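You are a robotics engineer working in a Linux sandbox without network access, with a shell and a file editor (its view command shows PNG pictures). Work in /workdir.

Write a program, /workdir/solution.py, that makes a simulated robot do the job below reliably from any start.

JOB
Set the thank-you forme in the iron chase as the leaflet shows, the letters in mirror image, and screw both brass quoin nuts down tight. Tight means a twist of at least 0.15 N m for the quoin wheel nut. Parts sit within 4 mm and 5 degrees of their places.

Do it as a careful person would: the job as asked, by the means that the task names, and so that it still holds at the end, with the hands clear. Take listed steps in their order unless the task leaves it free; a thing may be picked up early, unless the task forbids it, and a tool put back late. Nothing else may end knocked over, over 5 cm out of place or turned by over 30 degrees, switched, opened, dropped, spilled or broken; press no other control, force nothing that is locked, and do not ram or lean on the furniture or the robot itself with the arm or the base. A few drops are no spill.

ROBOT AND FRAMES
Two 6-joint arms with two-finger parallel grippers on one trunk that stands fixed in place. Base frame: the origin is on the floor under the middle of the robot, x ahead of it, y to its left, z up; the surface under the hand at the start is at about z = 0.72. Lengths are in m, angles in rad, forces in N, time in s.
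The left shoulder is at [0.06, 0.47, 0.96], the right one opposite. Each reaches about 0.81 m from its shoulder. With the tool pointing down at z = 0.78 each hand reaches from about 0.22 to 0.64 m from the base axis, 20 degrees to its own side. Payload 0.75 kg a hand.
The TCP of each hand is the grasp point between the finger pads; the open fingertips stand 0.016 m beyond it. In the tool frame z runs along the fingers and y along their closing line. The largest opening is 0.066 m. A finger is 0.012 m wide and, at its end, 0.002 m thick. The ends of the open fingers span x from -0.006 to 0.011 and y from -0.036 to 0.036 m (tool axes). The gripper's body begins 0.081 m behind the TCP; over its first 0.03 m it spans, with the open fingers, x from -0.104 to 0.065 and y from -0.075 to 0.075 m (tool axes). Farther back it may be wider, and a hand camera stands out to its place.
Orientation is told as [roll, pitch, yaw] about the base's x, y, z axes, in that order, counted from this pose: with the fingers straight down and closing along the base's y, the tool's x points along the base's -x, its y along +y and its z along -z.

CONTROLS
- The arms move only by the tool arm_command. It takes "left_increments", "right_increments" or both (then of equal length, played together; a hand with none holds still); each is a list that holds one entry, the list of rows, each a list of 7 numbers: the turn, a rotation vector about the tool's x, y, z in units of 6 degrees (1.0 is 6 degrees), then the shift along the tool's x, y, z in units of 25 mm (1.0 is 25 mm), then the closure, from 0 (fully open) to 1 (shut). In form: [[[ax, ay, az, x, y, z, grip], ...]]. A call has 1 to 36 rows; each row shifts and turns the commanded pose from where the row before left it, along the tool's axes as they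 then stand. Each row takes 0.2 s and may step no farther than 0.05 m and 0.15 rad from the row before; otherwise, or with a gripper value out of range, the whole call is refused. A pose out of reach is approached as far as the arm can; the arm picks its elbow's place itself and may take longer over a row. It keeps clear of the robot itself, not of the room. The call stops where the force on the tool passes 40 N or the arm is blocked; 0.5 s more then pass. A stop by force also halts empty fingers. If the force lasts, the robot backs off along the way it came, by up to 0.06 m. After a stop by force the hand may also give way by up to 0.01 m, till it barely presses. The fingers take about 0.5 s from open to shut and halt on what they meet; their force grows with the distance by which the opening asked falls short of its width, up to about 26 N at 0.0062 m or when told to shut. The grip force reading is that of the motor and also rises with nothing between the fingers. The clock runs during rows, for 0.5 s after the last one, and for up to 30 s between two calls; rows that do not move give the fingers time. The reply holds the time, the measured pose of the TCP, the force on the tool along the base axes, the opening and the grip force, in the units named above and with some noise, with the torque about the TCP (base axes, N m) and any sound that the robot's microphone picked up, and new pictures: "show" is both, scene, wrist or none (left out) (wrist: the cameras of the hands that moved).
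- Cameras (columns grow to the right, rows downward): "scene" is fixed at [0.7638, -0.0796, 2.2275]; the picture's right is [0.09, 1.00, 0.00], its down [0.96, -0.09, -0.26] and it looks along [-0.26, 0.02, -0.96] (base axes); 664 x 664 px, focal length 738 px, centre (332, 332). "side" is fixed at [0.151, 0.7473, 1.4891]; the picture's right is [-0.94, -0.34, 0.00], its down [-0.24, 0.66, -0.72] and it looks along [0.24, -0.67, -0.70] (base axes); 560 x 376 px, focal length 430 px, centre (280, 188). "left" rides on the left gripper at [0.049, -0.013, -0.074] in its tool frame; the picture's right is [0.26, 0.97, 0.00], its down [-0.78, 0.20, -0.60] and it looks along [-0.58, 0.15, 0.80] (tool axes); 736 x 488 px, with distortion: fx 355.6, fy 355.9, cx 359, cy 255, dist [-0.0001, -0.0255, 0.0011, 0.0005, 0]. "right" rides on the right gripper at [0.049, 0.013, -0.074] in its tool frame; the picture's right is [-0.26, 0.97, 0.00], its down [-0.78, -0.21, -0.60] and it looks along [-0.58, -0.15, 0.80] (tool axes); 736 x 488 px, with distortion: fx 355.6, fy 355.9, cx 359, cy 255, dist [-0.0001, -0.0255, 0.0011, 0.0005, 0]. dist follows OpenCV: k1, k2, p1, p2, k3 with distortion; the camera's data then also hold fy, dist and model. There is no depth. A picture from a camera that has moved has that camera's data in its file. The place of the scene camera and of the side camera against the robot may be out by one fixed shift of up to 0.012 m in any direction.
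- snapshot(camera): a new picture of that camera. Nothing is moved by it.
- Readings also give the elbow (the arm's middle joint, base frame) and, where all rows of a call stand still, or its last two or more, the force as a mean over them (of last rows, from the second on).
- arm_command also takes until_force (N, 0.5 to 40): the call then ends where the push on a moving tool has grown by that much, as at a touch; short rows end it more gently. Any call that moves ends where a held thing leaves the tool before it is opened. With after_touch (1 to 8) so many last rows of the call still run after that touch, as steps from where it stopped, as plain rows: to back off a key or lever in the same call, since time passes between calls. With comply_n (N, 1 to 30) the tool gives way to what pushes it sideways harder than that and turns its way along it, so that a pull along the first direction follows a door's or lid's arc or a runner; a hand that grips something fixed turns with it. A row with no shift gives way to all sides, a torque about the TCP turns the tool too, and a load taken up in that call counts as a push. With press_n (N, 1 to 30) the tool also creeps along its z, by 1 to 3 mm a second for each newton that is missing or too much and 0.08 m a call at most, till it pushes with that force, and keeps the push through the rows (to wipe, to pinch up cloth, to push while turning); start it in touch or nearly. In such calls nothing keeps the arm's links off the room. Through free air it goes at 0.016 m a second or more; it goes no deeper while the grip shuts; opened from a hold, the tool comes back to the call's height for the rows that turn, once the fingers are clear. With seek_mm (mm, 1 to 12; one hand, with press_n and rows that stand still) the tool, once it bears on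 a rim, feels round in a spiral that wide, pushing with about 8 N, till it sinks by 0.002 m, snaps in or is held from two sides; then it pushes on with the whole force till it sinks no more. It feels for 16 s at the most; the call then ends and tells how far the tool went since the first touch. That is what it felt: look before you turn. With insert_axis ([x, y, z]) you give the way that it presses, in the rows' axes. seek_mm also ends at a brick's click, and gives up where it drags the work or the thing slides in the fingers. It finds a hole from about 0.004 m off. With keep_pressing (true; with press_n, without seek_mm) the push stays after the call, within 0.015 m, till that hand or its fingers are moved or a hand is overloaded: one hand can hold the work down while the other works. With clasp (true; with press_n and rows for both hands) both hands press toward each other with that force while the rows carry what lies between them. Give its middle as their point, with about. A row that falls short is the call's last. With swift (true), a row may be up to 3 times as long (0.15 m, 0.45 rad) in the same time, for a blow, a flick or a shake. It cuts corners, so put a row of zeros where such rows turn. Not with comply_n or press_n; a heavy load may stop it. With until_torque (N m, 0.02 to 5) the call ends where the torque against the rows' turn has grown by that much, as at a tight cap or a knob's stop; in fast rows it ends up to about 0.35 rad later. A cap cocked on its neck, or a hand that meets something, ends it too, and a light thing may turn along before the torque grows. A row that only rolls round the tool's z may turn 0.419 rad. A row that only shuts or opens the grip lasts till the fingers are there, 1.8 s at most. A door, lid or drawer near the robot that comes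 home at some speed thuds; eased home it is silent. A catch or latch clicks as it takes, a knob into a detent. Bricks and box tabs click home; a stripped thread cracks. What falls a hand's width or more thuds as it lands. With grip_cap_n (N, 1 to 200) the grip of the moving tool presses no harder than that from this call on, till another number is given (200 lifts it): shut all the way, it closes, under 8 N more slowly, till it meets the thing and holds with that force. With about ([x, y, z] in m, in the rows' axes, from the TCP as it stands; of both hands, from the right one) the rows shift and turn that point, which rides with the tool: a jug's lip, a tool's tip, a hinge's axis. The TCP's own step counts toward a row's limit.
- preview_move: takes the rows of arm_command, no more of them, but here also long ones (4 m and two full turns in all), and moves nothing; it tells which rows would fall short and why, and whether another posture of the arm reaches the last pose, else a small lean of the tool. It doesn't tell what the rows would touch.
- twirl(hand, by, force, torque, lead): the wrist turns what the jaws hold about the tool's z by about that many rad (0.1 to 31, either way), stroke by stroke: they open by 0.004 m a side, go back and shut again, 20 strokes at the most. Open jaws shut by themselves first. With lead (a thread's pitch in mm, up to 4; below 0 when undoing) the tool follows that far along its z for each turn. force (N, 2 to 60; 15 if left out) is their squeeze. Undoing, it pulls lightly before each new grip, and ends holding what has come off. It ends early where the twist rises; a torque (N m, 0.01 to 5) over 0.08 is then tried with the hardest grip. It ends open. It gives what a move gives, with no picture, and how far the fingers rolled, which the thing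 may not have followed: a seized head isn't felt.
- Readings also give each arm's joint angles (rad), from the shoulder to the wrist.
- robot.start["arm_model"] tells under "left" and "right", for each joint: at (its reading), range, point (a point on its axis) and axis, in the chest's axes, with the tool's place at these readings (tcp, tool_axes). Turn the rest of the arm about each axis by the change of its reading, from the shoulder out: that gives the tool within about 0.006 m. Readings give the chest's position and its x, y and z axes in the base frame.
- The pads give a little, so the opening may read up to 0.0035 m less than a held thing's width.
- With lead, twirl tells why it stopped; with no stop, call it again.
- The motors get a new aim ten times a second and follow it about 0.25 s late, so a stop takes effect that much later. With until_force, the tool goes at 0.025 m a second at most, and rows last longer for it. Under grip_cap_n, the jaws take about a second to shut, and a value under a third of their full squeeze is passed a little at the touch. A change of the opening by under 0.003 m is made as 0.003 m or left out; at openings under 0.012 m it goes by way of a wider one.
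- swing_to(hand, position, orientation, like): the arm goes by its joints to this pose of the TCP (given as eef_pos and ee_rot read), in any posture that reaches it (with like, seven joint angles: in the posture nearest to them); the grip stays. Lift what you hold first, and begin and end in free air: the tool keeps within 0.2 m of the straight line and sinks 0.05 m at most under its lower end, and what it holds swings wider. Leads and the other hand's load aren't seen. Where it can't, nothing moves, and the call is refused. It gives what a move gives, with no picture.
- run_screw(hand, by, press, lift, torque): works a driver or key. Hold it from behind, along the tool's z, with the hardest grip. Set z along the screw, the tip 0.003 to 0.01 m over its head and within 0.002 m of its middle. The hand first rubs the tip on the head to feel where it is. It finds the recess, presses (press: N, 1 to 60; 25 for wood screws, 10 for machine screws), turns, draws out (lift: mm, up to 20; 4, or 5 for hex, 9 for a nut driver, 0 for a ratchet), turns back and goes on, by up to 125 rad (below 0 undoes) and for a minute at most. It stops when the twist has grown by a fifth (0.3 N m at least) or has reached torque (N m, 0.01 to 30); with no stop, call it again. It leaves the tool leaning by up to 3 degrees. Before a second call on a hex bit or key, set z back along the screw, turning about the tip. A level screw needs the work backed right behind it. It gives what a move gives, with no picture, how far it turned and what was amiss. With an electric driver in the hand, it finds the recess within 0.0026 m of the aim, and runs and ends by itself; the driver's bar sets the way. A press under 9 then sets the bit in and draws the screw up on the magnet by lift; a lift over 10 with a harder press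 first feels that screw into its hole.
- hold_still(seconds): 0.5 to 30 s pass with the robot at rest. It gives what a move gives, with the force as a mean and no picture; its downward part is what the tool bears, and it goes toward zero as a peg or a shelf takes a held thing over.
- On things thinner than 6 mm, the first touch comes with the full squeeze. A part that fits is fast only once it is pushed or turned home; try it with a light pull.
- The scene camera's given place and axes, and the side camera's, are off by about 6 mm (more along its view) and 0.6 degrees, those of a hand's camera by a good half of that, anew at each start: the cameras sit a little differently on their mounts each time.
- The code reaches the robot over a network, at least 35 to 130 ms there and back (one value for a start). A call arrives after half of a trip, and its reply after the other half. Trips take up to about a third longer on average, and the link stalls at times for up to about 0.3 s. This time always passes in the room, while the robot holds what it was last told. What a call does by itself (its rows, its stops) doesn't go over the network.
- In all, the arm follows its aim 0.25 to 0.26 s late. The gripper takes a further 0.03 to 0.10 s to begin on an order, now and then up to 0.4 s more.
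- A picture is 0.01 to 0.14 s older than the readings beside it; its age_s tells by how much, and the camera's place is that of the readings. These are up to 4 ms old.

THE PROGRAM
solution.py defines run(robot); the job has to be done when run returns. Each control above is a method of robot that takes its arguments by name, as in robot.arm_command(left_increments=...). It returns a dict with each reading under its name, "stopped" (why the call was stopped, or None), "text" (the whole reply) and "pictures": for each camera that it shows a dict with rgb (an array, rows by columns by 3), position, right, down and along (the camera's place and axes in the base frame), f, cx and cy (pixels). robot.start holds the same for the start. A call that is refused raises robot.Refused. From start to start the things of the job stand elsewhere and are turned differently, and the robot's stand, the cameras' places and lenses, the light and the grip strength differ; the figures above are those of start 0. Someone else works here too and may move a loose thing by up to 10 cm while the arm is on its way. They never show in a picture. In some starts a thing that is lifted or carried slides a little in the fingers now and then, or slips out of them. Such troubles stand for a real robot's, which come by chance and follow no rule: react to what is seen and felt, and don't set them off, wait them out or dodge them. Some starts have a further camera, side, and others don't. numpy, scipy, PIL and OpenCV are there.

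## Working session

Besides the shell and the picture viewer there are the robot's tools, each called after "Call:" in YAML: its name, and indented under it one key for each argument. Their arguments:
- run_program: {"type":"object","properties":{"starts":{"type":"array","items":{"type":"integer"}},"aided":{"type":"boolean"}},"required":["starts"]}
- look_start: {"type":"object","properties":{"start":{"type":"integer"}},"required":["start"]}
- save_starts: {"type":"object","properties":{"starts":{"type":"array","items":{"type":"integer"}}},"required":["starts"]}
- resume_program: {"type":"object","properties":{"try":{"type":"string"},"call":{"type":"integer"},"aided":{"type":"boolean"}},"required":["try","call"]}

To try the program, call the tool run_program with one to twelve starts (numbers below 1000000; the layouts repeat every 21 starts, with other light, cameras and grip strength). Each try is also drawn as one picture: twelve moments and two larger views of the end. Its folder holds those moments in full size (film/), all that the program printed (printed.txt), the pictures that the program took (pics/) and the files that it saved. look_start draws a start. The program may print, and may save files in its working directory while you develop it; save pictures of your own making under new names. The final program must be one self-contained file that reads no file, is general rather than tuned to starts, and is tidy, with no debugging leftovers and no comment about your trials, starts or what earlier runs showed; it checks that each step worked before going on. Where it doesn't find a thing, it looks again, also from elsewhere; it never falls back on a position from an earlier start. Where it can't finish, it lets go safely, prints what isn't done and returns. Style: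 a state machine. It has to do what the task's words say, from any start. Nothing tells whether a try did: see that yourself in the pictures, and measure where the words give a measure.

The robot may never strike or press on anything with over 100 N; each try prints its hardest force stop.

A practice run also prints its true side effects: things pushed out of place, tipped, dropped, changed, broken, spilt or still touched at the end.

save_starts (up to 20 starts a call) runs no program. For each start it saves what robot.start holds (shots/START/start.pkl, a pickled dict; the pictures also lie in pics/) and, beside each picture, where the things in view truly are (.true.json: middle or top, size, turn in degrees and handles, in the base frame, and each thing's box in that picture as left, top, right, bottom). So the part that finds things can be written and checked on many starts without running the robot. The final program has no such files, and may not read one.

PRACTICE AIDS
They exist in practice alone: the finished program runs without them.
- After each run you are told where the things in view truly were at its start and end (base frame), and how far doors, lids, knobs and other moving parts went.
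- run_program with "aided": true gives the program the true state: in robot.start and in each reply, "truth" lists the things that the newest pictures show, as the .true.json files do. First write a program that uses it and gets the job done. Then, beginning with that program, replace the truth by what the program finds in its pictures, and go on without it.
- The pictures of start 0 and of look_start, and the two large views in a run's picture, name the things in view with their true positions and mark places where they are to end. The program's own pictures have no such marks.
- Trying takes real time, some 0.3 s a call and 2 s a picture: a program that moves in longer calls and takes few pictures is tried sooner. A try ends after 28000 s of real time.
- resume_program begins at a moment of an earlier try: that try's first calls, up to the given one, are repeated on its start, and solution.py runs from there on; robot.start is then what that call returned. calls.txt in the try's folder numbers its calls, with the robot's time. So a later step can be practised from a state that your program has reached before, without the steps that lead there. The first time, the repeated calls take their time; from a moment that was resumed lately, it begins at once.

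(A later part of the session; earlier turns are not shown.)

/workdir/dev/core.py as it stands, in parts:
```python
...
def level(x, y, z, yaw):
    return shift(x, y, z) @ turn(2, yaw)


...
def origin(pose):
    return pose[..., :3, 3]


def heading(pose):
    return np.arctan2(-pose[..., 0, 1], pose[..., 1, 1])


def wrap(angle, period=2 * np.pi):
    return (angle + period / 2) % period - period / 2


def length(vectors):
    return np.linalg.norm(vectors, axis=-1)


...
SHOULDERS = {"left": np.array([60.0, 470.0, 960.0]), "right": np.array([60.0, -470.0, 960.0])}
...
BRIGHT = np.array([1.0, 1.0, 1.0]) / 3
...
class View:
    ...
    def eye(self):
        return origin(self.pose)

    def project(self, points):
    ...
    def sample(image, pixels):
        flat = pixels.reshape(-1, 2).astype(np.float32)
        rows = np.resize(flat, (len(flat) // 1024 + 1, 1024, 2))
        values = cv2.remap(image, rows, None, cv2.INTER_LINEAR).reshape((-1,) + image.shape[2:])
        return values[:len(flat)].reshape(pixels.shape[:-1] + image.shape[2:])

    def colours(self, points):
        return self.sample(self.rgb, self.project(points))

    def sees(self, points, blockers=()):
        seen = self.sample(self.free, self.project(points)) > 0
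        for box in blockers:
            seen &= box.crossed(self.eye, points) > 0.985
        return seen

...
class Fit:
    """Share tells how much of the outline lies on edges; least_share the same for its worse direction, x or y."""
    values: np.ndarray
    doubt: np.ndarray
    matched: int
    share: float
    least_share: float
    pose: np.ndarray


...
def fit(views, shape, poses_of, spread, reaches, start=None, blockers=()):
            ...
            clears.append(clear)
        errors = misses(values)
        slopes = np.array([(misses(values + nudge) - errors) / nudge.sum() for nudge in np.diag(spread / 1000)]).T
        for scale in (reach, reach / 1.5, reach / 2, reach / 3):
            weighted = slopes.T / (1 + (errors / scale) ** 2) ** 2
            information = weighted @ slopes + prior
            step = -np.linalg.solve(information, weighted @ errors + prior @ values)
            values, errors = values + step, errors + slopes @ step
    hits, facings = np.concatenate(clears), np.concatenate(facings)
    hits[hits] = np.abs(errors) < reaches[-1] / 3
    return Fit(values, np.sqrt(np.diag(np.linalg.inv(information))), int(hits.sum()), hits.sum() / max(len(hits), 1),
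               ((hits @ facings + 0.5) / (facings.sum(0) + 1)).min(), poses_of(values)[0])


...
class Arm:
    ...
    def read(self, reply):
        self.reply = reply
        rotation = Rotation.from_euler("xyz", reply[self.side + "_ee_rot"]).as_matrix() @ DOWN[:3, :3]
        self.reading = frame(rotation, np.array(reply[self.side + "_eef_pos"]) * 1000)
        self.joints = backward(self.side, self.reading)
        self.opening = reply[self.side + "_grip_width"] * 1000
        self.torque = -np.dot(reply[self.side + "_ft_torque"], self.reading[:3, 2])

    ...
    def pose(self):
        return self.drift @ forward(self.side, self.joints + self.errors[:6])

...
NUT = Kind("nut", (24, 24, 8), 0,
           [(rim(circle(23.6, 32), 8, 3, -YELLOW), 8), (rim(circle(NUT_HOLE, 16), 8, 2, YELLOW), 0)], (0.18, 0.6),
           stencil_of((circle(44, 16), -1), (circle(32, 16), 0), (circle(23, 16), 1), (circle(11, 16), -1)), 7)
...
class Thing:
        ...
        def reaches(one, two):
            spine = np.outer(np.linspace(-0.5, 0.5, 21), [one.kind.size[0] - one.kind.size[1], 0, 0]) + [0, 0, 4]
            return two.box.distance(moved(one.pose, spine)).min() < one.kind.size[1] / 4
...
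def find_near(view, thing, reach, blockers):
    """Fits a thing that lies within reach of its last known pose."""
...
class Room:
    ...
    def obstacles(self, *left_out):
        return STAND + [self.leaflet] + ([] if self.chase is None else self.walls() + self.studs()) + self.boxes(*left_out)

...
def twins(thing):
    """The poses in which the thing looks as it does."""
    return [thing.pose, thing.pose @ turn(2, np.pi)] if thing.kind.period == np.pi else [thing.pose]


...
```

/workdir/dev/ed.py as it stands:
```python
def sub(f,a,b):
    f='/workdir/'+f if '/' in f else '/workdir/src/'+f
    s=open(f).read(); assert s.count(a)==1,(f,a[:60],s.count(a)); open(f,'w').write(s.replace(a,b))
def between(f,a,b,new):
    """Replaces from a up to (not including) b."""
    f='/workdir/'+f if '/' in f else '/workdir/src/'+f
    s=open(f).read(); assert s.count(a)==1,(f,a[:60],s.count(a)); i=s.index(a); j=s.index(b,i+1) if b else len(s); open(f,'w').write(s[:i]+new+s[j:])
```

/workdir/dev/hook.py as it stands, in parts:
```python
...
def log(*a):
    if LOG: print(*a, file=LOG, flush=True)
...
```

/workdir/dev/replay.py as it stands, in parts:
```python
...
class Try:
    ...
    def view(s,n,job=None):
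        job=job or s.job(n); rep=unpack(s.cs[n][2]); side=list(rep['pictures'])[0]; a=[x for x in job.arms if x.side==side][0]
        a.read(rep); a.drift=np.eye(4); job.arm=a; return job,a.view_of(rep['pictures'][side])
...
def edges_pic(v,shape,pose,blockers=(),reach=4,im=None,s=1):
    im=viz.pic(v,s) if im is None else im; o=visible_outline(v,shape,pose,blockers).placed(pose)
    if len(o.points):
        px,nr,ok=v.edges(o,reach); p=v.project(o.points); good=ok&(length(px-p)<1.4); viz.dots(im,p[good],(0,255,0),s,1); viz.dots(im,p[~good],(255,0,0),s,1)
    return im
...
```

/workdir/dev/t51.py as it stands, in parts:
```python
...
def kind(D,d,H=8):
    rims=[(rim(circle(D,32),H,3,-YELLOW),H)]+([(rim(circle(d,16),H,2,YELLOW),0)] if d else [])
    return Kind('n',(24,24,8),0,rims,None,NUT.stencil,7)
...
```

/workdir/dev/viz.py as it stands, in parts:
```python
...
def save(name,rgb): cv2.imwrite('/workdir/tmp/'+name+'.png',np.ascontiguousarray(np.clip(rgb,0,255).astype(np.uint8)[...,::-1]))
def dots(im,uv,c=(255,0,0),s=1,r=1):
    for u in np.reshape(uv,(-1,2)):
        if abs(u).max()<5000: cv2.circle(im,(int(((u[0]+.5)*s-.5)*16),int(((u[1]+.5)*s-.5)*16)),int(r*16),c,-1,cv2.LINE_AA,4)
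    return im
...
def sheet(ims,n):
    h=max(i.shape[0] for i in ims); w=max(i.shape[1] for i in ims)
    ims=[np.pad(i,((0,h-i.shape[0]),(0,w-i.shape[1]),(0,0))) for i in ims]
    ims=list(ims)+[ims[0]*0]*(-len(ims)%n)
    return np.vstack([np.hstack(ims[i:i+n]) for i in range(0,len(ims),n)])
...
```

View /workdir/tmp/a.png

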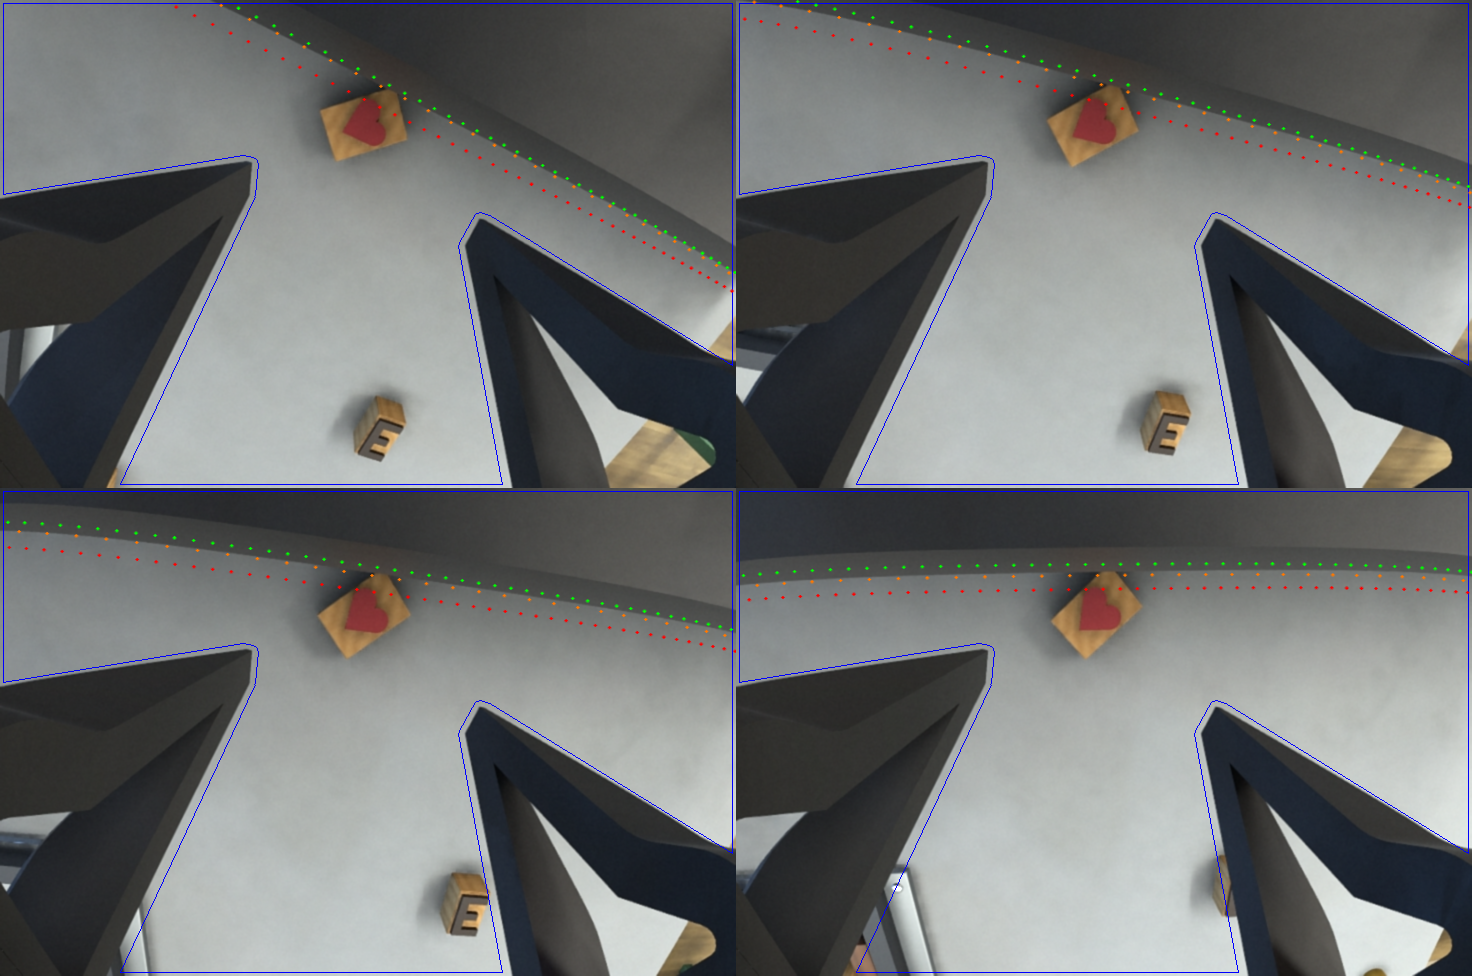

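View /workdir/start0/pics/000_scene.png

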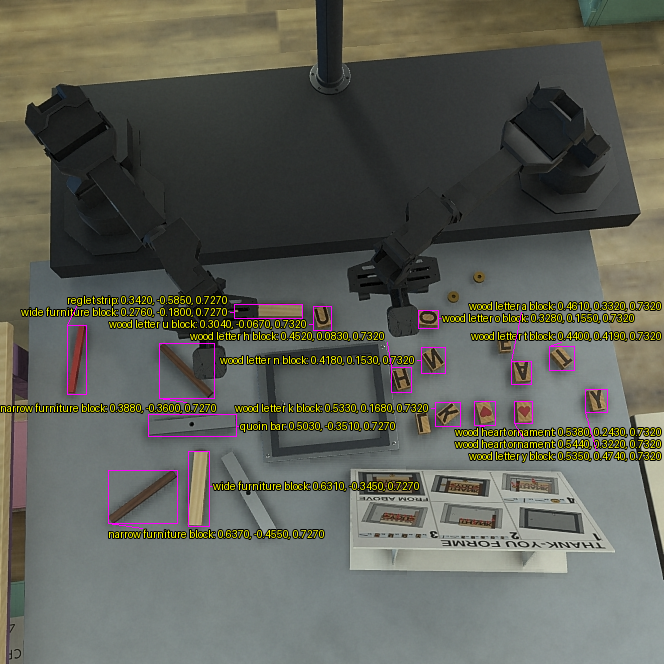

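```bash
cd /workdir/dev; export OMP_NUM_THREADS=1 OPENBLAS_NUM_THREADS=1; cat > t54.py <<'E'
from replay import *
import re
for run in ['017_start%d'%k for k in (0,2,4,6,8,9,10,11,13,19)]:
    T=Try(run); out=[]
    ns=[int(m) for m in re.findall(r'#(\d+) spot',open(f'/workdir/runs/{run}/log.txt').read())][:30]
    for n in ns:
        job,v=T.view(n)
        x=np.arange(150,200,.5); xs=[]
        for y in np.arange(-500,500,20.):
            P=np.c_[x,np.full_like(x,y),np.full_like(x,720)]
            if v.sees(P).all() and length(v.eye-P[50])<400 and v.eye[0]>200:
                g=v.colours(P)@BRIGHT; d=g[6:]-g[:-6]
                if d.max()>12: xs.append(x[3:-3][d.argmax()])
        if len(xs)>4: out.append(round(float(np.median(xs)),1))
    print(run,out)
E
python t54.py; grep -a "!!" ../runs/017_start*/log.txt | sed 's/.*runs\///; s/\/log.txt:!! / /' | awk '{k=$1; $1="";$2=""; c[k" "$0]++} END{for(i in c) print i, c[i]}' | sort | cut -c1-150
```

```text
017_start0 [161.5, 159.0, 155.8]
017_start2 [152.0]
017_start4 [161.5, 157.5, 156.5, 167.5, 160.5]
017_start6 [154.5, 169.0]
017_start8 [151.5, 154.5, 157.5]
017_start9 [154.0, 159.5, 159.0]
017_start10 [154.5, 161.5, 159.0]
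017_start11 [155.0]
017_start13 [158.2, 153.5, 160.5]
017_start19 [155.5, 158.0, 156.8]
017_start0   carry: stopped in row 13 (left hand): the held thing left the tool; the commanded pose is now the measured one 1
017_start0   recover: stopped in row 5 (left hand): the held thing left the tool; the commanded pose is now the measured one 1
017_start0   recover: the nut is not where it was 2
017_start0   start_nut: the nut does not come down on its stud 1
017_start0   start_nut: the nut does not take the thread 2
017_start0   to do 2 1
017_start1   carry: stopped in row 4 (left hand): the force on the tool passed its limit at 40 N (the readings are from after the stop); the commanded
017_start1   recover: stopped in row 4 (left hand): the force on the tool passed its limit at 40 N (the readings are from after the stop); the command
017_start1   recover: the nut is not where it was 1
017_start1   start_nut: the nut does not come down on its stud 2
017_start1   start_nut: the nut does not take the thread 2
017_start1   to do 2 1
017_start10   grasp: the part does not show under the hand 9
017_start10   screw: stopped in row 5 (right hand): the held thing left the tool; the commanded pose is now the measured one 5
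017_start10   screw: the nut does not go down 2
017_start10   to do 2 1
017_start11   grasp: the part does not show under the hand 1
017_start11   screw: the nut does not go down 2
017_start11   start_nut: the nut does not take the thread 1
017_start11   to do 0 1
017_start12   to do 0 1
017_start13   carry: stopped in row 9 (right hand): the held thing left the tool; the commanded pose is now the measured one 1
017_start13   grasp: the part does not show under the hand 9
017_start13   recover: the narrow furniture is not where it was 1
017_start13   to do 0 1
017_start19   screw: the nut does not go down 7
017_start19   to do 2 1
017_start2   grasp: stopped in row 6 (right hand): the held thing left the tool; the commanded pose is now the measured one 1
017_start2   recover: the wide furniture is not where it was 1
017_start2   screw: the nut does not go down 5
017_start2   set_down: the part does not get down to the bed 3
017_start2   start_nut: the nut does not take the thread 2
017_start2   to do 2 1
017_start4   grasp: no way to take it 7
017_start4   to do 4 1
017_start6   grasp: the part does not show under the hand 2
017_start6   recover: the nut is not where it was 1
017_start6   start_nut: stopped in row 5 (left hand): the held thing left the tool; the commanded pose is now the measured one 1
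017_start6   start_nut: the nut does not take the thread 5
017_start6   to do 2 1
017_start8   grasp: no way to take it 1
017_start8   grasp: the part does not show under the hand 1
017_start8   inspect: the heart is not where it was 6
017_start8   to do 7 1
017_start9   grasp: the part does not show under the hand 1
017_start9   screw: the nut does not go down 7
017_start9   to do 2 1
```

```bash
cd /workdir/dev; export OMP_NUM_THREADS=1 OPENBLAS_NUM_THREADS=1; cat > t54.py <<'E'
from replay import *
import re
ims=[]
for run in ['017_start%d'%k for k in (0,2,4,6,8,9,10,11,13,19)]:
    T=Try(run); out=[]
    ns=[int(m) for m in re.findall(r'#(\d+) spot',open(f'/workdir/runs/{run}/log.txt').read())]
    ns=ns[:30]+[708,1535]*(run[-1]=='8')
    for n in ns:
        job,v=T.view(n)
        x=np.arange(130,200,.5); xs=[]
        for y in np.arange(-500,500,20.):
            P=np.c_[x,np.full_like(x,y),np.full_like(x,720)]
            if v.sees(P).all() and length(v.eye-P[50])<400 and v.eye[0]>180:
                g=v.colours(P)@BRIGHT; d=g[6:]-g[:-6]
                if d.max()>12: xs.append(x[3:-3][d.argmax()])
        if len(xs)>4 and np.std(xs)<3:
            out.append((v.eye[0],v.eye[2],float(np.median(xs))))
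            if len(ims)<4 and v.eye[0]>280 and len(out)==1:
                im=viz.pic(v,1,2); y=np.arange(-600,600,10.)
                for x,z,c in ((175,750,(255,0,0)),(175,800,(0,255,0))): viz.dots(im,v.project(np.c_[np.full_like(y,x),y,np.full_like(y,z)]),c)
                ims.append(im)
    print(run,[tuple(np.round(o).astype(int).tolist()) for o in out])
    allo=globals().get('allo',[])+out
a=np.array(allo); r=least_squares(lambda p:p[0]-(a[:,0]-p[0])*(p[1]-720)/(a[:,1]-p[1])-a[:,2],[175,750],loss='soft_l1'); print(r.x,r.fun)
viz.save('a',viz.sheet(ims,2))
E
python t54.py
```

```text
017_start0 []
017_start2 [(248, 943, 152), (296, 941, 138), (305, 943, 135)]
017_start4 [(258, 1022, 162), (236, 944, 160), (345, 944, 136), (281, 941, 147)]
017_start6 [(209, 1010, 169)]
017_start8 [(300, 1024, 151), (265, 965, 154), (242, 943, 158), (296, 964, 148)]
017_start9 [(261, 1023, 159), (266, 964, 159)]
017_start10 []
017_start11 []
017_start13 [(246, 1022, 158), (309, 963, 138), (283, 963, 144)]
017_start19 [(269, 1023, 156)]
[175.8 770.2] [ 2.8  2.6  3.4 -2.  -2.2 -9.8 -1.8 -0.1  0.3 -0.6 -0.9 -3.9  0.  -6.5  3.8  3.2  3.5  1.9]
```

View /workdir/tmp/a.png

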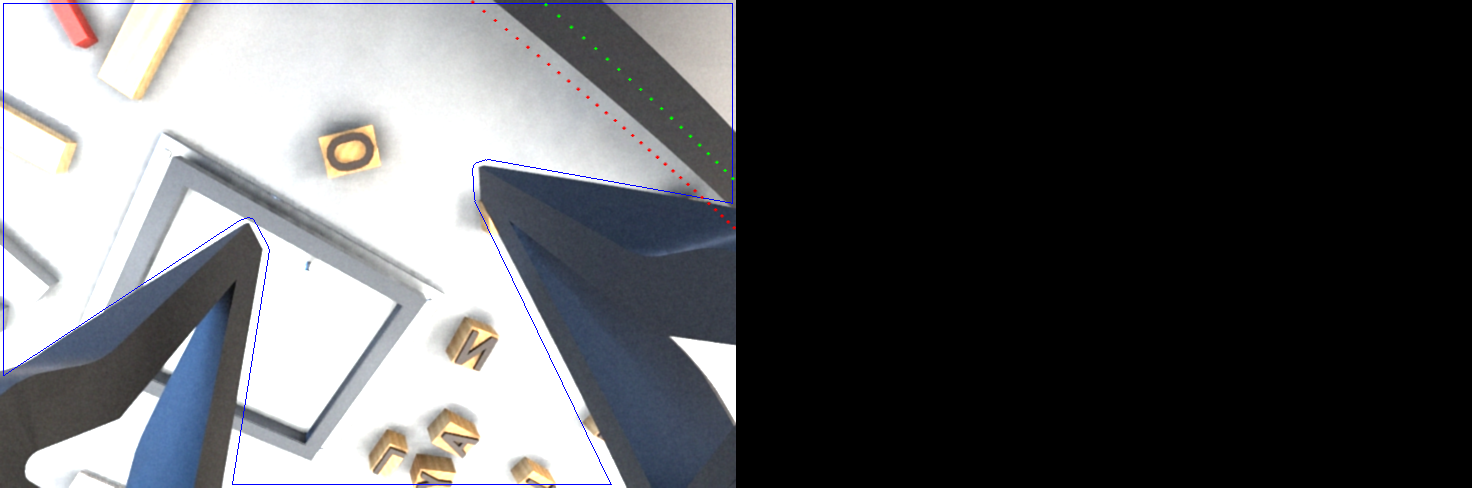

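```bash
cd /workdir/dev; export OMP_NUM_THREADS=1 OPENBLAS_NUM_THREADS=1; cat > t55.py <<'E'
from replay import *
import re
X,Z=np.meshgrid(np.arange(164,196,1.),np.arange(740,850,1.5),indexing='ij'); y=np.arange(-560,560,8.)
P=np.stack(np.broadcast_arrays(X[...,None],y,Z[...,None]),-1); ims=[]
for run in ['017_start%d'%k for k in (2,4,8,9,13,19)]:
    T=Try(run); S=np.zeros(X.shape); W=np.zeros(X.shape)
    ns=[n for n,c in enumerate(T.cs[:700]) if n>30 and isinstance(c[2],dict) and c[2].get('pictures') and 'scene' not in c[2]['pictures']]
    for n in ns:
        job,v=T.view(n)
        if not v.arm.errors.any() or v.eye[0]<215 or v.eye[2]<880 or v.sees(P[12,40]).sum()<8: continue
        px=v.project(P); a=v.sample(v.rgb,v.project(P+[0,0,1.2]))@BRIGHT; b=v.sample(v.rgb,v.project(P-[0,0,1.2]))@BRIGHT
        w=(v.sample(v.free,px)>0)&(length(P-v.eye)<400)&(((P-v.eye)@v.pose[:3,2])>30)
        S+=(np.tanh((a-b)/8)*w).sum(-1); W+=w.sum(-1)
    S/=W+30; i=np.unravel_index(S.argmax(),S.shape); j=np.unravel_index(S.argmin(),S.shape)
    print(run,'top',X[i],Z[i],S[i].round(2),'bottom',X[j],Z[j],S[j].round(2))
E
python t55.py
```

```text
017_start2 top 174.0 834.5 0.56 bottom 171.0 765.5 -0.73
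017_start4 top 178.0 836.0 0.36 bottom 176.0 767.0 -0.62
017_start8 top 170.0 824.0 0.42 bottom 173.0 762.5 -0.55
017_start9 top 176.0 834.5 0.25 bottom 180.0 780.5 -0.38
017_start13 top 176.0 836.0 0.44 bottom 172.0 768.5 -0.47
017_start19 top 174.0 834.5 0.36 bottom 185.0 797.0 -0.35
```

```bash
cd /workdir/dev; export OMP_NUM_THREADS=1 OPENBLAS_NUM_THREADS=1; cat > t56.py <<'E'
from replay import *
import re
out={}
for run in ['017_start%d'%k for k in (2,6,9,10,11,13)]:
    T=Try(run); L=open(f'/workdir/runs/{run}/log.txt').read()
    for m in re.finditer(r'#(\d+) t\d+ cpu\d+ carry (\w+)',L):
        n=int(m.group(1)); r=T.cs[n][2]; k=T.cs[n][1]
        side=[s for s in SHOULDERS if s+'_increments' in k]
        if side and isinstance(r,dict): out.setdefault(m.group(2) if m.group(2) in('quoin','nut','wide') else 'other',[]).append(r[side[0]+'_contact_force'][2])
for k,v in out.items(): print(k,len(v),np.round(np.mean(v),2),np.round(np.std(v),2))
print([t for t in T.cs[0][2]['truth'] if 'quoin' in t['name']])
E
python t56.py; grep -a -A12 "grasp quoin" ../runs/017_start{2,6,9,10,11,13}/log.txt | grep -a "in hand\|plan" | cut -c12-150
```

```text
other 106 -6.25 0.73
wide 12 -6.61 0.55
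quoin 12 -7.47 0.76
nut 11 -6.44 0.61
[{'name': 'quoin bar', 'centre': [0.584, -0.155, 0.727], 'size': [0.176, 0.026, 0.014], 'yaw': 11.0, 'tilt': 0, 'foot_top_z': [0.72, 0.734]}]
_start2/log.txt-   plan right tilt 19 tip [1.4 0.  8.1] w 26  gap [0. 0.] 401.3 -62.4 734.5 89.8d
_start2/log.txt-   #935 in hand sh 0.84 n 89 [-0.1 -0.1  0.  -0.2  0.  -0. ] open 25.5 
_start2/log.txt-   #937 in hand sh 0.80 n 85 [-0.1 -0.1  0.2 -0.2 -0.1  0. ] open 25.6 
_start2/log.txt-   #940 in hand sh 0.99 n 105 [ 0.1  0.  -0.1 -0.  -0.   0. ] open 25.6 
_start2/log.txt-   plan right tilt 0 tip [0.  0.  6.5] w 26  gap [0. 0.] 476.0 -164.1 734.5 -0.2d
_start2/log.txt-   #960 in hand sh 1.00 n 107 [-0.1  0.  -0.3 -0.   0.3 -0. ] open 25.5  true-fit [4.3 1. ] z-0.3 -0.1d
_start2/log.txt-   #962 in hand sh 0.94 n 101 [-0.1 -0.  -0.2 -0.  -0.  -0. ] open 25.5  true-fit [4.7 0.3] z-0.3 -0.0d
_start2/log.txt-   #965 in hand sh 1.00 n 107 [ 0.1 -0.  -0.1  0.1  0.1  0. ] open 25.5  true-fit [3.5 0.8] z-0.6 0.1d
_start6/log.txt-   plan right tilt 13 tip [0.9 0.  7.6] w 26  gap [0. 0.] 453.1 -13.0 734.5 89.8d
_start6/log.txt-   #899 in hand sh 1.00 n 105 [ 0.1  0.  -0.5  0.1  0.1 -0.1] open 25.6 
_start6/log.txt-   #901 in hand sh 0.99 n 104 [ 0.1 -0.  -0.4  0.2  0.1 -0.1] open 25.6 
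_start6/log.txt-   #904 in hand sh 0.99 n 106 [ 0.3  0.   1.1 -0.   0.3  0. ] open 25.6 
_start6/log.txt-   plan right tilt 6 tip [0.4 0.  7. ] w 26  gap [0. 0.] 527.8 -114.8 734.5 -0.2d
_start6/log.txt-   #926 in hand sh 0.98 n 103 [-0.1 -0.  -0.3  0.1  0.1  0.1] open 25.2  true-fit [1.1 0.9] z-0.4 -0.2d
_start6/log.txt-   #928 in hand sh 0.87 n 91 [-0.1  0.  -0.3  0.1  0.1  0.1] open 25.2  true-fit [1.2 1. ] z-0.9 0.1d
_start6/log.txt-   #931 in hand sh 0.94 n 99 [-0.2  0.   0.   0.1  0.1  0. ] open 25.2  true-fit [1.9 1.5] z-0.8 0.1d
_start9/log.txt-   plan right tilt 13 tip [0.9 0.  7.6] w 26  gap [0. 0.] 453.9 -8.7 734.5 90.6d
_start9/log.txt-   #846 in hand sh 0.84 n 91 [ 0.1  0.   0.1  0.1 -0.1 -0.1] open 25.5  true-fit [-3.  -5.1] z0.0 -0.5d
_start9/log.txt-   #848 in hand sh 0.94 n 102 [ 0.2  0.   0.1 -0.  -0.  -0.1] open 25.5  true-fit [-2.1 -5.3] z-0.7 -0.6d
_start9/log.txt-   #852 in hand sh 1.00 n 108 [-0.   0.   0.   0.  -0.   0.1] open 25.5  true-fit [ 1.6 -2.7] z-1.0 -0.6d
_start9/log.txt-   plan right tilt 19 tip [1.4 0.  8.1] w 26  gap [0. 0.] 530.1 -109.4 734.5 0.6d
_start9/log.txt-   #873 in hand sh 0.89 n 95 [ 0.6  0.  -0.1 -0.  -0.   0. ] open 25.5 
_start9/log.txt-   #875 in hand sh 0.71 n 76 [ 0.6  0.  -0.  -0.1 -0.6  0. ] open 25.5 
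_start9/log.txt-   #878 in hand sh 0.75 n 80 [ 0.3  0.1 -0.4 -0.   0.4 -0.1] open 25.5 
_start10/log.txt-   plan right tilt 25 tip [1.9 0.  8.6] w 26  gap [0. 0.] 453.9 -110.3 734.5 89.9d
_start10/log.txt-   #927 in hand sh 0.82 n 85 [ 0.  -0.   0.4 -0.2 -0.2  0. ] open 25.8 
_start10/log.txt-   #929 in hand sh 0.62 n 65 [ 0.1  0.   0.5 -0.2 -0.1  0.1] open 25.8 
_start10/log.txt-   #932 in hand sh 0.83 n 87 [-0.1 -0.   0.2 -0.1 -0.1 -0. ] open 25.8 
_start10/log.txt-   plan right tilt 0 tip [0.  0.  6.5] w 26  gap [0. 0.] 528.9 -211.9 734.5 -0.1d
_start10/log.txt-   #954 in hand sh 0.94 n 100 [ 0.2 -0.   0.3  0.2  0.2  0.2] open 25.3  true-fit [-0.8 -2.3] z0.5 0.5d
_start10/log.txt-   #956 in hand sh 0.83 n 88 [ 0.1  0.   0.3 -0.4  0.1  0.2] open 25.3  true-fit [-0.3 -1.7] z-0.4 -0.3d
_start10/log.txt-   #960 in hand sh 0.97 n 103 [ 0.2  0.  -0.2  0.2  0.1 -0.1] open 25.3  true-fit [ 0.4 -1. ] z-0.7 -0.0d
_start11/log.txt-   plan right tilt 13 tip [0.9 0.  7.6] w 26  gap [0. 0.] 403.2 36.5 734.5 89.9d
_start11/log.txt-   #787 in hand sh 0.85 n 92 [-0.2 -0.1 -0.8 -0.  -0.1 -0.1] open 25.5  true-fit [2.3 0.7] z-0.9 -0.0d
_start11/log.txt-   #789 in hand sh 0.81 n 87 [-0.2 -0.1 -0.8  0.   0.1 -0. ] open 25.5  true-fit [2.6 1. ] z-0.7 0.0d
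_start11/log.txt-   #792 in hand sh 0.99 n 107 [-0.   0.   0.  -0.  -0.  -0.1] open 25.5  true-fit [1.8 1.6] z-0.4 -0.4d
_start11/log.txt-   plan right tilt 13 tip [0.9 0.  7.6] w 26  gap [0. 0.] 478.2 -65.1 734.5 -0.1d
_start11/log.txt-   #815 in hand sh 0.85 n 94 [ 0.4 -0.1 -0.4  0.1 -0.1  0.2] open 25.5 
_start11/log.txt-   #817 in hand sh 0.78 n 86 [ 0.4 -0.1 -0.4  0.1 -0.1  0.2] open 25.5 
_start11/log.txt-   #820 in hand sh 0.79 n 86 [-0.  0. -0.  0. -0. -0.] open 25.5 
_start13/log.txt-   plan right tilt 13 tip [0.9 0.  7.6] w 26  gap [0. 0.] 402.6 35.6 734.5 89.3d
_start13/log.txt-   #918 in hand sh 1.00 n 110 [-0.6  0.1  2.1 -0.5  0.3  0.3] open 25.7 
_start13/log.txt-   #920 in hand sh 0.98 n 109 [-0.7  0.   2.3 -0.5 -0.3  0.3] open 25.7 
_start13/log.txt-   #923 in hand sh 1.00 n 111 [ 0.1  0.1 -0.2 -0.1  0.   0. ] open 25.7 
_start13/log.txt-   plan right tilt 13 tip [0.9 0.  7.6] w 26  gap [0. 0.] 476.4 -66.9 734.5 -0.7d
_start13/log.txt-   #945 in hand sh 0.99 n 105 [-2.4  0.   1.8 -0.2  0.4  0.1] open 25.4  true-fit [3.9 4.4] z1.6 0.8d
_start13/log.txt-   #947 in hand sh 0.96 n 102 [-2.6 -0.   2.1 -0.4  0.1  0.2] open 25.4  true-fit [3.1 4.9] z1.5 0.6d
_start13/log.txt-   #950 in hand sh 0.95 n 101 [-0.  0. -0. -0.  0. -0.] open 25.4  true-fit [2.5 3.7] z0.6 0.7d
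```

```bash
cd /workdir/dev; for s in 10 13 6 11 9 8; do echo == $s; grep -a -B4 "does not show under" ../runs/017_start$s/log.txt | grep -a "near\|plan" | cut -c1-170; done
```

```text
== 10
   plan right tilt 19 tip [-25.4   0.    5. ] w 16  gap [ 5. 12.] 537.9 -41.6 726.0 -0.1d
   #96 near narrow furniture sh 0.00 n 0 moved [-3.6  1.2  0.   0.  -0.  -1.9] doubt [2.  2.  0.2] 
   plan left tilt 0 tip [0. 0. 8.] w 42  staged 263.0 80.0 720.0 -0.0d
   #346 near H sh 0.66 n 63 moved [ 0.4 -0.5 -0.3 -0.  -0.   0.2] doubt [0.1 0.1 0.2]  true-fit [-0.2 -2.4] z0.3 -0.5d
   plan left tilt 0 tip [0. 0. 8.] w 30  staged 359.0 0.0 720.0 67.5d
   #355 near H sh 0.46 n 44 moved [ 0.5  0.8 -0.3  0.  -0.  -0. ] doubt [0.1 0.1 0.2]  true-fit [ 0.9 -1.1] z0.3 -0.2d
   plan left tilt 0 tip [0. 0. 8.] w 30  staged 327.0 60.0 720.0 22.5d
   #369 near H sh 0.50 n 48 moved [ 0.8  1.  -0.3  0.  -0.  -0.2] doubt [0.1 0.1 0.2]  true-fit [ 0.8 -1.1] z0.3 -0.1d
   plan left tilt 0 tip [0. 0. 8.] w 30  staged 359.0 40.0 720.0 22.5d
   #378 near H sh 0.48 n 46 moved [ 0.8  0.6 -0.3  0.  -0.  -0.1] doubt [0.1 0.1 0.2]  true-fit [ 0.8 -1.1] z0.3 -0.2d
   plan left tilt 0 tip [0. 0. 8.] w 42  staged 343.0 20.0 720.0 135.0d
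   #675 near Y sh 0.84 n 53 moved [-0.8  1.2 -0.1 -0.   0.   0.2] doubt [0.1 0.1 0.2]  true-fit [ 0.6 -3. ] z0.1 0.2d
   plan left tilt 0 tip [0. 0. 8.] w 28  staged 343.0 -20.0 720.0 -90.0d
   #685 near Y sh 0.84 n 53 moved [ 1.3  0.5 -0.1 -0.  -0.  -0.1] doubt [0.2 0.1 0.2]  true-fit [-0.4 -1.9] z0.1 0.3d
   plan left tilt 0 tip [0. 0. 8.] w 28  staged 327.0 0.0 720.0 -45.0d
   #699 near Y sh 0.84 n 53 moved [ 1.   0.5 -0.1 -0.  -0.   0.1] doubt [0.2 0.1 0.2]  true-fit [-0.5 -1.9] z0.1 0.3d
   plan left tilt 0 tip [0. 0. 8.] w 28  staged 295.0 -40.0 720.0 135.0d
   #708 near Y sh 0.83 n 52 moved [-0.7 -0.6 -0.1  0.   0.  -0.1] doubt [0.2 0.1 0.2]  true-fit [ 1.5 -1.8] z0.1 0.4d
== 13
   plan left tilt 32 tip [-0.  -2.5  8. ] w 42  gap [27.1  6.7] 490.7 -31.2 726.0 -0.7d
   #388 near T sh 0.02 n 1 moved [ 1.2  0.3  0.   0.  -0.  -0. ] doubt [2.  0.7 0.2] 
   plan right tilt 19 tip [-24.2   0.    5. ] w 12  gap [16.   2.8] 475.5 32.5 726.0 89.3d
   #439 near reglet sh 0.69 n 63 moved [-2.6 -0.4 -0.1 -0.   0.  -0.3] doubt [0.6 0.1 0.2]  true-fit [2.6 2.1] z0.1 1.2d
   plan left tilt 13 tip [-0.  -0.9  8. ] w 42  gap [9.1 4.9] 455.1 0.7 726.0 -0.7d
   #616 near Y sh 0.81 n 51 moved [ 0.3  1.3 -0.1  0.   0.   0.1] doubt [0.2 0.1 0.2]  true-fit [-4.6  2.3] z0.1 1.0d
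   plan left tilt 13 tip [-0.  -0.9  8. ] w 42  gap [9.1 4.9] 455.1 0.7 726.0 -0.7d
   #625 near Y sh 0.81 n 51 moved [ 0.   0.6 -0.1  0.   0.   0.1] doubt [0.1 0.1 0.2]  true-fit [-4.8  2.6] z0.1 1.0d
   plan left tilt 13 tip [-0.  -0.9  8. ] w 42  gap [9.1 4.9] 455.1 0.7 726.0 -0.7d
   #641 near Y sh 0.81 n 51 moved [-0.1  0.6 -0.1  0.   0.   0.1] doubt [0.1 0.1 0.2]  true-fit [-4.7  2.4] z0.1 1.0d
   plan left tilt 13 tip [-0.  -0.9  8. ] w 42  gap [9.1 4.9] 455.1 0.7 726.0 -0.7d
   #650 near Y sh 0.81 n 51 moved [ 0.3  0.9 -0.1  0.   0.   0.1] doubt [0.2 0.1 0.2]  true-fit [-4.8  2.4] z0.1 1.0d
   plan right tilt 0 tip [-53.6   0.    5. ] w 16  gap [5.1 6.9] 485.4 -51.7 726.0 2.7d
   #807 near narrow furniture sh 0.69 n 36 moved [ 2.5 -0.5 -0.1  0.  -0.  -0.2] doubt [0.2 0.2 0.2]  true-fit [3.2 4.1] z0.1 1.1d
   plan right tilt 0 tip [-53.6   0.    5. ] w 16  gap [5.1 6.9] 485.4 -51.7 726.0 2.7d
   #816 near narrow furniture sh 0.61 n 31 moved [ 2.7 -0.6 -0.1  0.  -0.  -0.4] doubt [0.2 0.2 0.2]  true-fit [3.  4.3] z0.1 1.4d
   plan right tilt 0 tip [-53.6   0.    5. ] w 16  gap [5.1 6.9] 485.4 -51.7 726.0 2.7d
   #832 near narrow furniture sh 0.52 n 27 moved [ 1.5 -0.3 -0.1  0.  -0.  -0.7] doubt [0.2 0.2 0.2]  true-fit [2.6 4.2] z0.1 1.4d
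== 6
   plan left tilt 0 tip [0. 0. 8.] w 28  staged 279.0 -40.0 720.0 -90.0d
   #660 near Y sh 0.83 n 52 moved [ 0.7 -0.2 -0.1  0.  -0.  -0.2] doubt [0.2 0.1 0.2]  true-fit [-1.6  2.5] z0.1 0.9d
   plan right tilt 13 tip [-52.7   0.    5. ] w 16  gap [3. 7.] 538.7 -99.5 726.0 1.5d
   #833 near narrow furniture sh 0.95 n 104 moved [-0.8 -0.4 -0.2 -0.  -0.  -0.1] doubt [0.6 0.1 0.2]  true-fit [2.2 1.7] z0.2 -0.3d
== 11
   plan right tilt 32 tip [-48.7   0.    5. ] w 27  gap [12.  7.] 541.6 30.2 726.0 86.5d
   #165 near wide furniture sh 0.00 n 0 moved [ 0.  -1.2  0.   0.   0.   0. ] doubt [2.  2.  0.2] 
== 9
   plan right tilt 32 tip [-64.5   0.    5. ] w 16  gap [ 4.6 36.1] 537.3 37.0 726.0 4.1d
   #107 near narrow furniture sh 0.68 n 75 moved [ 1.4 -0.4 -0.2 -0.  -0.  -0.1] doubt [0.2 0.1 0.2]  true-fit [-3.9  1. ] z0.2 -0.8d
== 8
   plan left tilt 0 tip [-26.8   0.    5. ] w 16  gap [ 2.9 12. ] 489.9 61.7 726.0 0.3d
   #125 near narrow furniture sh 0.64 n 45 moved [ 0.5 -0.3 -0.2 -0.  -0.   0.2] doubt [0.3 0.1 0.2]  true-fit [ 0.4 -4.2] z0.2 -0.8d
```

```bash
cd /workdir/dev; export OMP_NUM_THREADS=1 OPENBLAS_NUM_THREADS=1; cat > t57.py <<'E'
from replay import *
from core import *
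ims=[]
for k,n in ((10,355),(13,616),(13,439),(13,816),(6,833),(9,107),(8,125),(10,96),(11,165)):
    T=Try('017_start%d'%k); j=T.job(n); j,v=T.view(n,j); t=j.thing
    r=max((find_near(v,Thing(t.kind,p),7,j.room.obstacles(t)) for p in twins(t)),key=lambda r:r.matched)
    print(k,n,t.kind.name,'%.2f %.2f'%(r.share,r.least_share),r.matched,r.doubt[:2])
    im=edges_pic(v,t.kind.shape,r.pose,j.room.obstacles(t),s=1)
    c=v.project(origin(r.pose)[None])[0]; x0=int(np.clip(c[0]-240,0,736-480)); y0=int(np.clip(c[1]-160,0,488-320))
    ims.append(im[y0:y0+320,x0:x0+480])
viz.save('a',viz.sheet(ims,3))
E
python t57.py
```

```text
10 355 H 0.46 0.44 44 [0.1 0.1]
13 616 Y 0.81 0.36 51 [0.2 0.1]
13 439 reglet 0.69 0.68 63 [0.6 0.1]
13 816 narrow furniture 0.61 0.56 31 [0.2 0.2]
6 833 narrow furniture 0.95 0.50 104 [0.6 0.1]
9 107 narrow furniture 0.68 0.50 75 [0.2 0.1]
8 125 narrow furniture 0.64 0.61 45 [0.3 0.1]
10 96 narrow furniture 0.00 0.01 0 [2. 2.]
11 165 wide furniture 0.00 0.01 0 [2. 2.]
```

View /workdir/tmp/a.png

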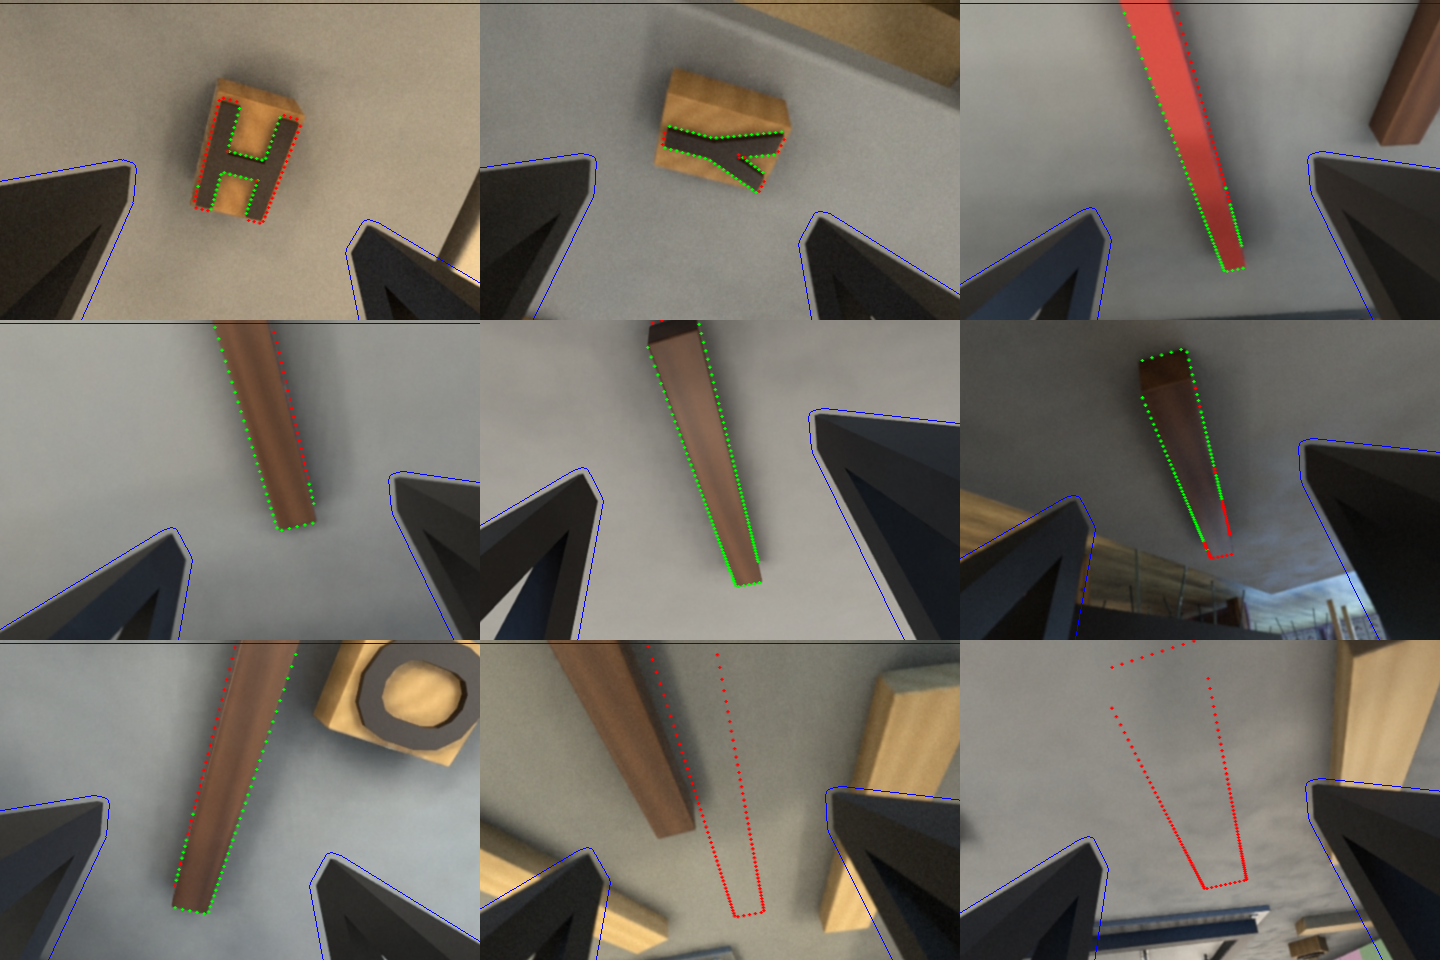

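```bash
cd /workdir/dev; export OMP_NUM_THREADS=1 OPENBLAS_NUM_THREADS=1; python - <<'E'
from ed import *
sub('30_sight.py','''    """Share tells how much of the outline lies on edges; least_share the same for its worse direction, x or y."""''','''    """Share tells how much of the outline lies on edges; least_share how much lies near edges in its worse direction."""''')
sub('30_sight.py','''    hits, facings = np.concatenate(clears), np.concatenate(facings)
    hits[hits] = np.abs(errors) < reaches[-1] / 3
    return Fit(values, np.sqrt(np.diag(np.linalg.inv(information))), int(hits.sum()), hits.sum() / max(len(hits), 1),
               ((hits @ facings + 0.5) / (facings.sum(0) + 1)).min(), poses_of(values)[0])''','''    clears, facings = np.concatenate(clears), np.concatenate(facings)
    matched = int((np.abs(errors) < reaches[-1] / 3).sum())
    return Fit(values, np.sqrt(np.diag(np.linalg.inv(information))), matched, matched / max(len(clears), 1),
               ((clears @ facings + 0.5) / (facings.sum(0) + 1)).min(), poses_of(values)[0])''')
E
python build.py; cat > t58.py <<'E'
from replay import *
from core import *
import re
from multiprocessing import Pool
def one(run):
    T=Try(run); L=open(f'/workdir/runs/{run}/log.txt').read(); out=[]; rng=np.random.default_rng(1)
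    for m in re.finditer(r'plan (left|right) .*\n(?:.*>>.*\n)*\s+#(\d+) near',L):
        n=int(m.group(2)); j=T.job(n); j,v=T.view(n,j); t=j.thing; B=j.room.obstacles(t)
        r=max((find_near(v,Thing(t.kind,p),7,B) for p in twins(t)),key=lambda r:r.matched); row=[(r.share,r.least_share)]
        for d in (level(rng.choice([-1,1])*rng.uniform(18,80),0,0,0),level(*rng.normal(0,12,2),0,rng.uniform(.6,2))):
            w=find_near(v,Thing(t.kind,r.pose@d),7,B); e=length(origin(w.pose-r.pose))
            row.append((w.share,w.least_share) if e>4 or (t.kind is not NUT and abs(wrap(heading(w.pose)-heading(r.pose),np.pi))>.15) else (0,0))
        out.append((run,n,t.kind.name,row))
    return out
R=sum(Pool(2).map(one,['017_start%d'%k for k in (2,4,6,8,9,10,11,13)]),[])
A=np.array([r[3] for r in R]); print(len(R))
for k in range(3): print(k,'lowest' if k==0 else 'highest',[(R[i][2][:4],*np.round(A[i,k],2).tolist()) for i in (np.argsort(A[:,0].min(1))[:16] if k==0 else np.argsort(-A[:,k].min(1))[:14])])
E
python t58.py
```

```text
200
0 lowest [('narr', 0.0, 0.01), ('wide', 0.0, 0.01), ('T', 0.02, 0.02), ('H', 0.46, 0.94), ('H', 0.48, 0.94), ('H', 0.5, 0.94), ('narr', 0.68, 0.5), ('narr', 0.95, 0.5), ('narr', 0.52, 0.92), ('narr', 0.52, 0.92), ('narr', 0.61, 0.92), ('narr', 0.63, 0.92), ('narr', 0.64, 0.92), ('H', 0.65, 0.94), ('H', 0.66, 0.94), ('narr', 0.95, 0.68)]
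1 highest [('hear', 0.6, 0.82), ('wide', 0.48, 0.48), ('H', 0.4, 0.39), ('quoi', 0.66, 0.38), ('Y', 0.37, 0.38), ('O', 0.33, 0.33), ('narr', 0.41, 0.32), ('H', 0.41, 0.31), ('regl', 0.51, 0.3), ('regl', 0.51, 0.3), ('regl', 0.93, 0.3), ('Y', 0.31, 0.3), ('Y', 0.28, 0.41), ('K', 0.3, 0.28)]
2 highest [('hear', 0.72, 0.75), ('hear', 0.65, 0.66), ('hear', 0.65, 0.67), ('hear', 0.65, 0.64), ('hear', 0.62, 0.64), ('hear', 0.62, 0.71), ('hear', 0.68, 0.61), ('hear', 0.52, 0.58), ('O', 0.41, 0.5), ('hear', 0.4, 0.58), ('hear', 0.4, 0.59), ('hear', 0.4, 0.48), ('O', 0.4, 0.47), ('O', 0.4, 0.43)]
```

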